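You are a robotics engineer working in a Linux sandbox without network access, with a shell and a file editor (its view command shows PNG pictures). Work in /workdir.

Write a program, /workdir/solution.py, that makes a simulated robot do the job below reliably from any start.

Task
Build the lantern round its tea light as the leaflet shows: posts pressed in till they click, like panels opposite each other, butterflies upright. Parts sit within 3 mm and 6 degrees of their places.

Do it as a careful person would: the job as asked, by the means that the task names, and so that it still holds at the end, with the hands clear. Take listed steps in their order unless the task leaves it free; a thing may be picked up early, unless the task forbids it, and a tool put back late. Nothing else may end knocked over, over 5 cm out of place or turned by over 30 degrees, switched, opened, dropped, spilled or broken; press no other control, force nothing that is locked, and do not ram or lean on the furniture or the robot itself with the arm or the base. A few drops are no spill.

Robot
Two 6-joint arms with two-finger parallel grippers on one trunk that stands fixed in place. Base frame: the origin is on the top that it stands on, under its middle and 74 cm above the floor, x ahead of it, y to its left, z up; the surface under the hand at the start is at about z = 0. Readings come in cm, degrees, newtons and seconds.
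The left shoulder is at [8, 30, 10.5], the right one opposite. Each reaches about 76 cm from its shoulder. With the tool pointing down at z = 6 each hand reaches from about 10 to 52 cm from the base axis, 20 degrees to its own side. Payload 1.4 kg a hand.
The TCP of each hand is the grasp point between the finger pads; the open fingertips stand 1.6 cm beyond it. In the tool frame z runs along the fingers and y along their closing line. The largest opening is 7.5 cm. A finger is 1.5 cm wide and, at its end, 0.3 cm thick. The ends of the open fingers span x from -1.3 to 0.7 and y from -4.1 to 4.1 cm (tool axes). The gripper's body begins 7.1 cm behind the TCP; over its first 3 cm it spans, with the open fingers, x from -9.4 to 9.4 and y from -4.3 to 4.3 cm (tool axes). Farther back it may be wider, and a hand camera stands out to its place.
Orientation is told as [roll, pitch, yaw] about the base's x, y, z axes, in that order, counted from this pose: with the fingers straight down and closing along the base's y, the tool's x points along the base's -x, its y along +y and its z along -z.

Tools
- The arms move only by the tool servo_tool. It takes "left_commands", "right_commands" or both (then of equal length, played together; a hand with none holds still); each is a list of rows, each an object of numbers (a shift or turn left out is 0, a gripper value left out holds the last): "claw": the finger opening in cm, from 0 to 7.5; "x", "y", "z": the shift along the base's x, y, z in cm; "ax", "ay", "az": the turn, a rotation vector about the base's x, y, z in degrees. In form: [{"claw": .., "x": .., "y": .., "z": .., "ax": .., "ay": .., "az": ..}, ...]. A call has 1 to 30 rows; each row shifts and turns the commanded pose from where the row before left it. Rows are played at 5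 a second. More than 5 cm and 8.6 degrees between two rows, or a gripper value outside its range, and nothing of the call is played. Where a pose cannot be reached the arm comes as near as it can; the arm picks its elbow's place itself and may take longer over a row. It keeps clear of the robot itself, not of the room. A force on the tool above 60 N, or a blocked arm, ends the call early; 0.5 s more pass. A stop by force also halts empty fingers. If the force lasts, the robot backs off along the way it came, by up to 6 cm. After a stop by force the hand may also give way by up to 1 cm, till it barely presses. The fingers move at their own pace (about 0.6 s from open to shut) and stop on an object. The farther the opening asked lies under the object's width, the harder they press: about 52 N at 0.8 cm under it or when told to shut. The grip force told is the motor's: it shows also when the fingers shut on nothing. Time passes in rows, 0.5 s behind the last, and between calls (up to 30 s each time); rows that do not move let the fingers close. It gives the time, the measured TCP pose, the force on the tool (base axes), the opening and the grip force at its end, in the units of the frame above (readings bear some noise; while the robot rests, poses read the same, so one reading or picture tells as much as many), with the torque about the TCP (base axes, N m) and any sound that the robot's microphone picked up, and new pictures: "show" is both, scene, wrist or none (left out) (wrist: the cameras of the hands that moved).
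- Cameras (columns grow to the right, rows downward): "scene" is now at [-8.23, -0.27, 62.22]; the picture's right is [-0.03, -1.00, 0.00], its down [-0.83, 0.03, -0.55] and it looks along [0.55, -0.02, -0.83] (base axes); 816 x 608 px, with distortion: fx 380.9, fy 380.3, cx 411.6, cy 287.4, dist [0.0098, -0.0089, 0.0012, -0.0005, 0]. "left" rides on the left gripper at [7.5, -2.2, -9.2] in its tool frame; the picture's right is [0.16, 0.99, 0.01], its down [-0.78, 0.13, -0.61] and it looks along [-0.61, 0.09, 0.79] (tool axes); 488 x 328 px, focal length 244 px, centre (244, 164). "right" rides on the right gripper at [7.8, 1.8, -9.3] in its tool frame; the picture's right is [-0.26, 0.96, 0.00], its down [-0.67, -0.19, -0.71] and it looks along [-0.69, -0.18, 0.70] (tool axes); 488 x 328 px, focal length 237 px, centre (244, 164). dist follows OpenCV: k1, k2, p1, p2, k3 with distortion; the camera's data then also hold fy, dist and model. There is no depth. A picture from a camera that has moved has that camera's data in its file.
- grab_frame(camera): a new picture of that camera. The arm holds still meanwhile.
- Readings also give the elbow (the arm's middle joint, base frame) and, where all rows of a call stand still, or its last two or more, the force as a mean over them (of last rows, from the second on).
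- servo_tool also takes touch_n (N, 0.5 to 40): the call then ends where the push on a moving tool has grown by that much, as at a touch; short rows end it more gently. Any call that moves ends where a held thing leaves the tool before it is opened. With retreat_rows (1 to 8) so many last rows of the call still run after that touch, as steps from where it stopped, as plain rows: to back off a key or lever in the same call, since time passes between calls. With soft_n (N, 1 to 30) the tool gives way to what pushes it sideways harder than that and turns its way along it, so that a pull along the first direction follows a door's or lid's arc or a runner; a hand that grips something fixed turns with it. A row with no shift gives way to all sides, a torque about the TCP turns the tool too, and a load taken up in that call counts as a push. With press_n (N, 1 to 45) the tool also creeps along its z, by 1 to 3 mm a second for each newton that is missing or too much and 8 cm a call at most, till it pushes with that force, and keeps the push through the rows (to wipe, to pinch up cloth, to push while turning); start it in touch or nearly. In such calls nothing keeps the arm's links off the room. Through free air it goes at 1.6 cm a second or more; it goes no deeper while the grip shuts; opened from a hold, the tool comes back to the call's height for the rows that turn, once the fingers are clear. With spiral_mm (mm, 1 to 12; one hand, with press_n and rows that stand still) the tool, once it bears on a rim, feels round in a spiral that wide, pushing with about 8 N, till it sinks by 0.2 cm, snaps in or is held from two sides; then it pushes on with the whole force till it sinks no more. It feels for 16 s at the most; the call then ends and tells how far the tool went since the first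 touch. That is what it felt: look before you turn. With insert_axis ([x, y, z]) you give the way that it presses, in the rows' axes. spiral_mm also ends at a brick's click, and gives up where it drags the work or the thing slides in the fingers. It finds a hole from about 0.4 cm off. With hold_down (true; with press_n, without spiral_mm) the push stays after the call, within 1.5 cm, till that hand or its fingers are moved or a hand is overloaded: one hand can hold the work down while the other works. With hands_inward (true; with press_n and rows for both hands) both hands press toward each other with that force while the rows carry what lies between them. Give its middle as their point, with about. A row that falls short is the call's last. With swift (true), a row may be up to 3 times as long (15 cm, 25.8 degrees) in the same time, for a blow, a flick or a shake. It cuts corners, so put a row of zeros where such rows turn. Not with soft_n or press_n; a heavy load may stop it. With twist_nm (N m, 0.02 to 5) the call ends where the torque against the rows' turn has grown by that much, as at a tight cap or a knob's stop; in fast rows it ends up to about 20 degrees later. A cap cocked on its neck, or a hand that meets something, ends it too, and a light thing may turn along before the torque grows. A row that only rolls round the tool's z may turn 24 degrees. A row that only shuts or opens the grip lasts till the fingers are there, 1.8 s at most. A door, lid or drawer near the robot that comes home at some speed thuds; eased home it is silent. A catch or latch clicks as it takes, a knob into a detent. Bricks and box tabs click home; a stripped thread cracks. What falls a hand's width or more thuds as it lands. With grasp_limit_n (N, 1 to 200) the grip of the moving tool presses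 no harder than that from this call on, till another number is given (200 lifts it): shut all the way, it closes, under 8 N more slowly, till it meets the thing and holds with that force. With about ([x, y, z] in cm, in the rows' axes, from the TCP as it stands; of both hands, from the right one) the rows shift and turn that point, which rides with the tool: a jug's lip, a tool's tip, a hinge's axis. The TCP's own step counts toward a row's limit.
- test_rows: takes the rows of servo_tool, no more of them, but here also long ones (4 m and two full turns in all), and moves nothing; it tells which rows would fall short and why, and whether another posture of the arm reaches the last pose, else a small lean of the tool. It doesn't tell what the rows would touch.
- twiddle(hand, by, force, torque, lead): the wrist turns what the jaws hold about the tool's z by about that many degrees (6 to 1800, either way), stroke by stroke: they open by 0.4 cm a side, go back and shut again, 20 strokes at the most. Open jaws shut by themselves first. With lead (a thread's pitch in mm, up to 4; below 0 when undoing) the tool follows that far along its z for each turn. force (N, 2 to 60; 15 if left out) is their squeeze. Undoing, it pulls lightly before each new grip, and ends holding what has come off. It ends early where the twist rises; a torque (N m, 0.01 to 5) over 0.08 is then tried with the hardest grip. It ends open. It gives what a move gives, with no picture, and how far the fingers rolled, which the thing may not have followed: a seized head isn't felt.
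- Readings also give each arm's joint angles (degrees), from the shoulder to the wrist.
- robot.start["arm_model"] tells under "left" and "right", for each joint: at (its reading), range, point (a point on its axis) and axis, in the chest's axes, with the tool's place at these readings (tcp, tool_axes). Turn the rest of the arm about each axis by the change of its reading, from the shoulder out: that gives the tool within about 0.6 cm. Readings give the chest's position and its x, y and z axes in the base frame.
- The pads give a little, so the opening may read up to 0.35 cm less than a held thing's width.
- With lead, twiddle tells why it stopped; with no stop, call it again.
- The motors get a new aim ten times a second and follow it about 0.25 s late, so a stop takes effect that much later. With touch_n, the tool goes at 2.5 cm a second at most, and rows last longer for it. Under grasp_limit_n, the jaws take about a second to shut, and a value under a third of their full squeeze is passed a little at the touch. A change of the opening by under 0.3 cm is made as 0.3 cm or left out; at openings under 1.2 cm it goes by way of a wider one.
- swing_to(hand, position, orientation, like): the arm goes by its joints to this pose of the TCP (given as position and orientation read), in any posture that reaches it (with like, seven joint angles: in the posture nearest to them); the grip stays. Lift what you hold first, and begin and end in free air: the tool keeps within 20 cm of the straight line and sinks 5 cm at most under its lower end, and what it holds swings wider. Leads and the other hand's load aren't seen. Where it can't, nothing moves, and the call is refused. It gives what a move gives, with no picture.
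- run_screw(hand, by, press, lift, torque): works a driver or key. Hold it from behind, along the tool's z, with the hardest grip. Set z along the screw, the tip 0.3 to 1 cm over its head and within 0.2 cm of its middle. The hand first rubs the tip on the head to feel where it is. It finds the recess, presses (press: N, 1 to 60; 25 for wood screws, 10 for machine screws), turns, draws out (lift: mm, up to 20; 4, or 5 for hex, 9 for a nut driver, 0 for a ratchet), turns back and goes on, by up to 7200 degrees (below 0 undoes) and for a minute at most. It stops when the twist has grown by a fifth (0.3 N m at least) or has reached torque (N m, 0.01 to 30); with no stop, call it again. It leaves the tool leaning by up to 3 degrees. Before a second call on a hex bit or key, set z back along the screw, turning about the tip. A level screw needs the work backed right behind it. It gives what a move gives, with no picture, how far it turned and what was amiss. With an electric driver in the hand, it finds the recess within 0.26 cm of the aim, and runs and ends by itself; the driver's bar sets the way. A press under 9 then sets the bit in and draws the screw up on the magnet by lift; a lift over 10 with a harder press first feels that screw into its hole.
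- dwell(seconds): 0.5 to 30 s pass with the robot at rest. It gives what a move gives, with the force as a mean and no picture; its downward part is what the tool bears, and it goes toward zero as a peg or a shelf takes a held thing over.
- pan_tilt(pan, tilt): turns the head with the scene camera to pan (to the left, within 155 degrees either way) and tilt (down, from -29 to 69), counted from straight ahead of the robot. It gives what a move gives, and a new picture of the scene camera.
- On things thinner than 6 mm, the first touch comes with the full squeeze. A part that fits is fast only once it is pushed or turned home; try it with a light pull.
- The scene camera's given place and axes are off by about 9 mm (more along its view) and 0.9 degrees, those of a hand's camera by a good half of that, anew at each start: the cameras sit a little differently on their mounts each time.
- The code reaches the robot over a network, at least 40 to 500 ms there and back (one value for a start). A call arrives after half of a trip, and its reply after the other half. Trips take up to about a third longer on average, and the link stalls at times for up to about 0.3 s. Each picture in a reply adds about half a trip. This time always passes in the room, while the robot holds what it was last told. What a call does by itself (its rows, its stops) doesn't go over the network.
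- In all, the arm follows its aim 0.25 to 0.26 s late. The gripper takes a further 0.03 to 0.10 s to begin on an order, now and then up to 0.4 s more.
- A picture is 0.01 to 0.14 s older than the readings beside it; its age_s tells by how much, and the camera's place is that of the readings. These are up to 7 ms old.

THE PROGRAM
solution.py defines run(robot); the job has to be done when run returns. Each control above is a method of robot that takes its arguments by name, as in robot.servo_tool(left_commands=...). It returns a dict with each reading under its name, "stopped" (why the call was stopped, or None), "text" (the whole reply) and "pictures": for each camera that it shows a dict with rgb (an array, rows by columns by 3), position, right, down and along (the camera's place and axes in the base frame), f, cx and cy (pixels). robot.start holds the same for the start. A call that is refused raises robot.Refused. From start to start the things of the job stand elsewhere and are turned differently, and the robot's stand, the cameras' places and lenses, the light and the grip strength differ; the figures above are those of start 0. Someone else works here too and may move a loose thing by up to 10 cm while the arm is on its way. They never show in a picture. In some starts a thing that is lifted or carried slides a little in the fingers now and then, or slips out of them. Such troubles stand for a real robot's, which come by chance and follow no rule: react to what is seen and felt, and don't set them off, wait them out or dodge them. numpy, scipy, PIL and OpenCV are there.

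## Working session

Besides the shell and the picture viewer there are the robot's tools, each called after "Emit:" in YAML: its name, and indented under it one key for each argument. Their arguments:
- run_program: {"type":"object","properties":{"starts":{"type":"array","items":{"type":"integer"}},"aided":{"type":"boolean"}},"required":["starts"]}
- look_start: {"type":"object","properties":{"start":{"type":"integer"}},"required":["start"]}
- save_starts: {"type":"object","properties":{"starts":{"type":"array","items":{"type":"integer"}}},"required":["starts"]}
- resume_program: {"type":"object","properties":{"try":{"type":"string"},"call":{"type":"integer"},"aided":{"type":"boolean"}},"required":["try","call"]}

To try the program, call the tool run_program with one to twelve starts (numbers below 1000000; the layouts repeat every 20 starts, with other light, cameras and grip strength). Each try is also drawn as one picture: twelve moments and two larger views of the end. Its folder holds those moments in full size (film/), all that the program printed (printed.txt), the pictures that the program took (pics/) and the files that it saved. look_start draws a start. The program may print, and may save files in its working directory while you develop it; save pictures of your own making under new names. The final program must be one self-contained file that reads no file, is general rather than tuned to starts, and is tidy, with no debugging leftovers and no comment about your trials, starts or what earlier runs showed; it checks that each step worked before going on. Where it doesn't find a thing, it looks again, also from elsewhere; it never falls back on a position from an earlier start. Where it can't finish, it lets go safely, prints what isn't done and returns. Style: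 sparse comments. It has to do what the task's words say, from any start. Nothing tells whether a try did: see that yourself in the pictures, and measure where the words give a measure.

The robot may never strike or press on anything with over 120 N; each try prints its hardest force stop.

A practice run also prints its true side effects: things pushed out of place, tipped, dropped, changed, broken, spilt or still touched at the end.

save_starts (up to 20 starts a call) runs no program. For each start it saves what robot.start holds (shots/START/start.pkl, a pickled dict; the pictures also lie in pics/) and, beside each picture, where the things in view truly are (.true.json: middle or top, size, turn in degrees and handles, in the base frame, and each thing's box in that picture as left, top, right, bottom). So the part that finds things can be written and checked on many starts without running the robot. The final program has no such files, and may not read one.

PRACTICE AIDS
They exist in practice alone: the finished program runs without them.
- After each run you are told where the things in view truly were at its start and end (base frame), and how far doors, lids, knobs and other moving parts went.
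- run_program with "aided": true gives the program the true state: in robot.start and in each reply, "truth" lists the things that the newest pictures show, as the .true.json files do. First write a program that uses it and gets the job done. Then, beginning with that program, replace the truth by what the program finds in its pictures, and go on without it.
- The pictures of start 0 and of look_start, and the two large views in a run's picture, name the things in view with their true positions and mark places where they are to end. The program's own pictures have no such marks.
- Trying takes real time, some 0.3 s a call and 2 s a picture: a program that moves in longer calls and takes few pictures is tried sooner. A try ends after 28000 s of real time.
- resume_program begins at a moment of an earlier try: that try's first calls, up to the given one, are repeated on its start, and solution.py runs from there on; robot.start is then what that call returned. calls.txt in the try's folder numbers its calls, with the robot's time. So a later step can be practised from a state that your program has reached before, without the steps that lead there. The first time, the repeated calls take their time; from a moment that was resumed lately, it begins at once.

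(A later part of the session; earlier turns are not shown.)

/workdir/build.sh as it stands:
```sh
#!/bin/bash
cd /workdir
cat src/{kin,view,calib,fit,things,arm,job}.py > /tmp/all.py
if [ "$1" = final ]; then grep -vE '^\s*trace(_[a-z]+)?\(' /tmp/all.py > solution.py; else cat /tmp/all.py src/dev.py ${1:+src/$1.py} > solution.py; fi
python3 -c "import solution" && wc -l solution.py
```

```bash
cd /workdir && ls -d runs/053_start259; sed -n '/^view 9[0-9] /,/^PLAN roof/p' runs/053_start209/out.txt | grep -E "^(PLAN|HOVER|DIP|lower|SEATED|DONE|TROUBLE)" | cut -c1-120; echo; sed -n '/^view 76 /,/^view 79 /p' runs/053_start211/out.txt | cut -c1-220 | grep -v ^play
```

```text
PLAN purple panel 2.99 left [-0.42  0.   -2.83] 22.0
HOVER True False [-0.21  0.43  2.71  1.91 -0.24  0.68]
DIP purple panel 0 [ 0.58 -0.09 -5.76 11.01  7.4   0.07] [ 0.   0.9 -1.5]
lower 7.03 7.08 [ 3.1 -4.3  1.8]
lower 5.55 5.56 [ 1.3 -2.7  2.2]
lower 4.08 4.24 [ 0.4 -2.8  1.2]
lower 2.6 2.56 [ 0.9 -1.5  1.3]
lower 1.13 1.23 [-0.2 -0.5  1.2]
lower -0.35 -0.02 [ 0.  -1.3  7.1]
SEATED purple panel None 0.89 25 [ 0.   -0.02  0.   -0.   -0.    0.22]
DONE purple panel 831.6
PLAN purple panel 3.95 left [-0.46  0.   -1.88] 29.0
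HOVER True False [-0.32 -0.33  2.1   1.25  1.68 -2.77]
DIP purple panel 0 [-0.73 -0.22 -6.96 11.68  9.68 -0.13] [-0.3  3.4 -3.1]
lower 6.93 6.5 [ 1.6 -5.7  2.5]
lower 5.47 5.2 [ 2.7 -6.2  1.9]
lower 4.02 3.8 [ 2.2 -5.3  2.3]
lower 2.56 3.18 [ 1.  -4.3  4.8]
HOVER True False [ 0.12  0.17  2.44  1.38  0.95 -2.58]
DIP purple panel 1 [-0.75  0.3  -8.42 13.72 10.64 -0.35] [ 0.2 -0.5  0.9]
lower 6.81 6.59 [ 2.  -5.3  2.8]
lower 5.37 5.21 [ 1.6 -5.7  0.4]
lower 3.94 3.8 [ 1.9 -3.9  1.4]
lower 2.51 3.23 [ 1.7 -4.7  6.1]
HOVER True False [-0.8   0.83  3.    1.79  2.37 -0.19]
DIP purple panel 2 [-0.69  0.05 -9.96 15.03 12.74  0.62] [-0.4  0.1  0.1]
lower 6.68 6.22 [ 2.8 -4.6  1.8]
lower 5.27 4.98 [ 1.6 -4.2  2.2]
lower 3.87 3.72 [ 2.3 -5.3  1.8]
lower 2.46 3.23 [ 2.3 -5.   3.5]
HOVER True False [ 0.59  0.12  1.89 -2.47 -7.64 -1.02]
DIP purple panel 3 [-0.41  0.31 -7.87  8.27  1.99  0.61] [ 0.6 -2.   0.9]
lower 6.85 6.62 [ 1.1 -4.6  2.3]
lower 5.41 5.59 [ 1.6 -4.5  3. ]
lower 3.97 3.99 [ 1.9 -5.2  2. ]
lower 2.53 3.89 [ 1.7 -2.9  8.2]
HOVER True False [-0.98 -0.3   2.2   0.92  2.53  0.07]
DIP purple panel 4 [-0.54 -0.03 -6.18 13.39  9.63  2.46] [-1.3  4.6 -3. ]
lower 6.99 6.68 [ 2.  -5.   1.8]
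lower 5.52 5.48 [ 1.7 -4.6  1. ]
lower 4.06 3.86 [ 1.  -2.   1.2]
lower 2.59 3.11 [ 2.2 -4.7  3.8]
lower 1.12 2.18 [ 1.1 -0.8  9.2]
HOVER True False [ 0.77  0.78  3.02  3.18  2.36 -0.14]
DIP purple panel 5 [ 0.45  0.78 -6.   13.3  10.04  0.24] [-1.4  1.4 -1. ]
lower 7.01 6.75 [ 1.4 -5.1  2.6]
lower 5.54 5.48 [ 0.7 -5.2  0.7]
lower 4.06 3.93 [ 1.  -4.2  1.8]
lower 2.59 2.49 [ 1.5 -1.9  1.3]
lower 1.12 0.92 [ 0.7 -3.6  1.9]
lower -0.35 -0.03 [ 0.1 -3.9  5.3]
SEATED purple panel None 0.88 21 [-0.   0.   0.   0.  -0.   0.3]
DONE purple panel 1235.5
PLAN roof 1.21 right [-0.33  0.   -0.54] 10.0

view 76 left True 579.0
spot purple panel 0.93 101 [ 0.    0.04 -0.    0.03 -0.16  0.28]
STOP None out of reach, approached as far as the arm can: row 18 (row 18: the arm would meet the robot's body; short by 0.3 cm and 0.0 degrees)
right_position: [23.71, -42.98, 17.2
view 77 left True 586.1
at [-0.02  0.01 -0.03 -0.48 -0.49  0.06] [ 0.01  0.    0.   -0.01  0.04  0.  ]
view 78 left True 595.3
ALONG 1876 18.44 4.93 3.74
view 79 left True 600.9ls: cannot access 'runs/053_start259': No such file or directory
```

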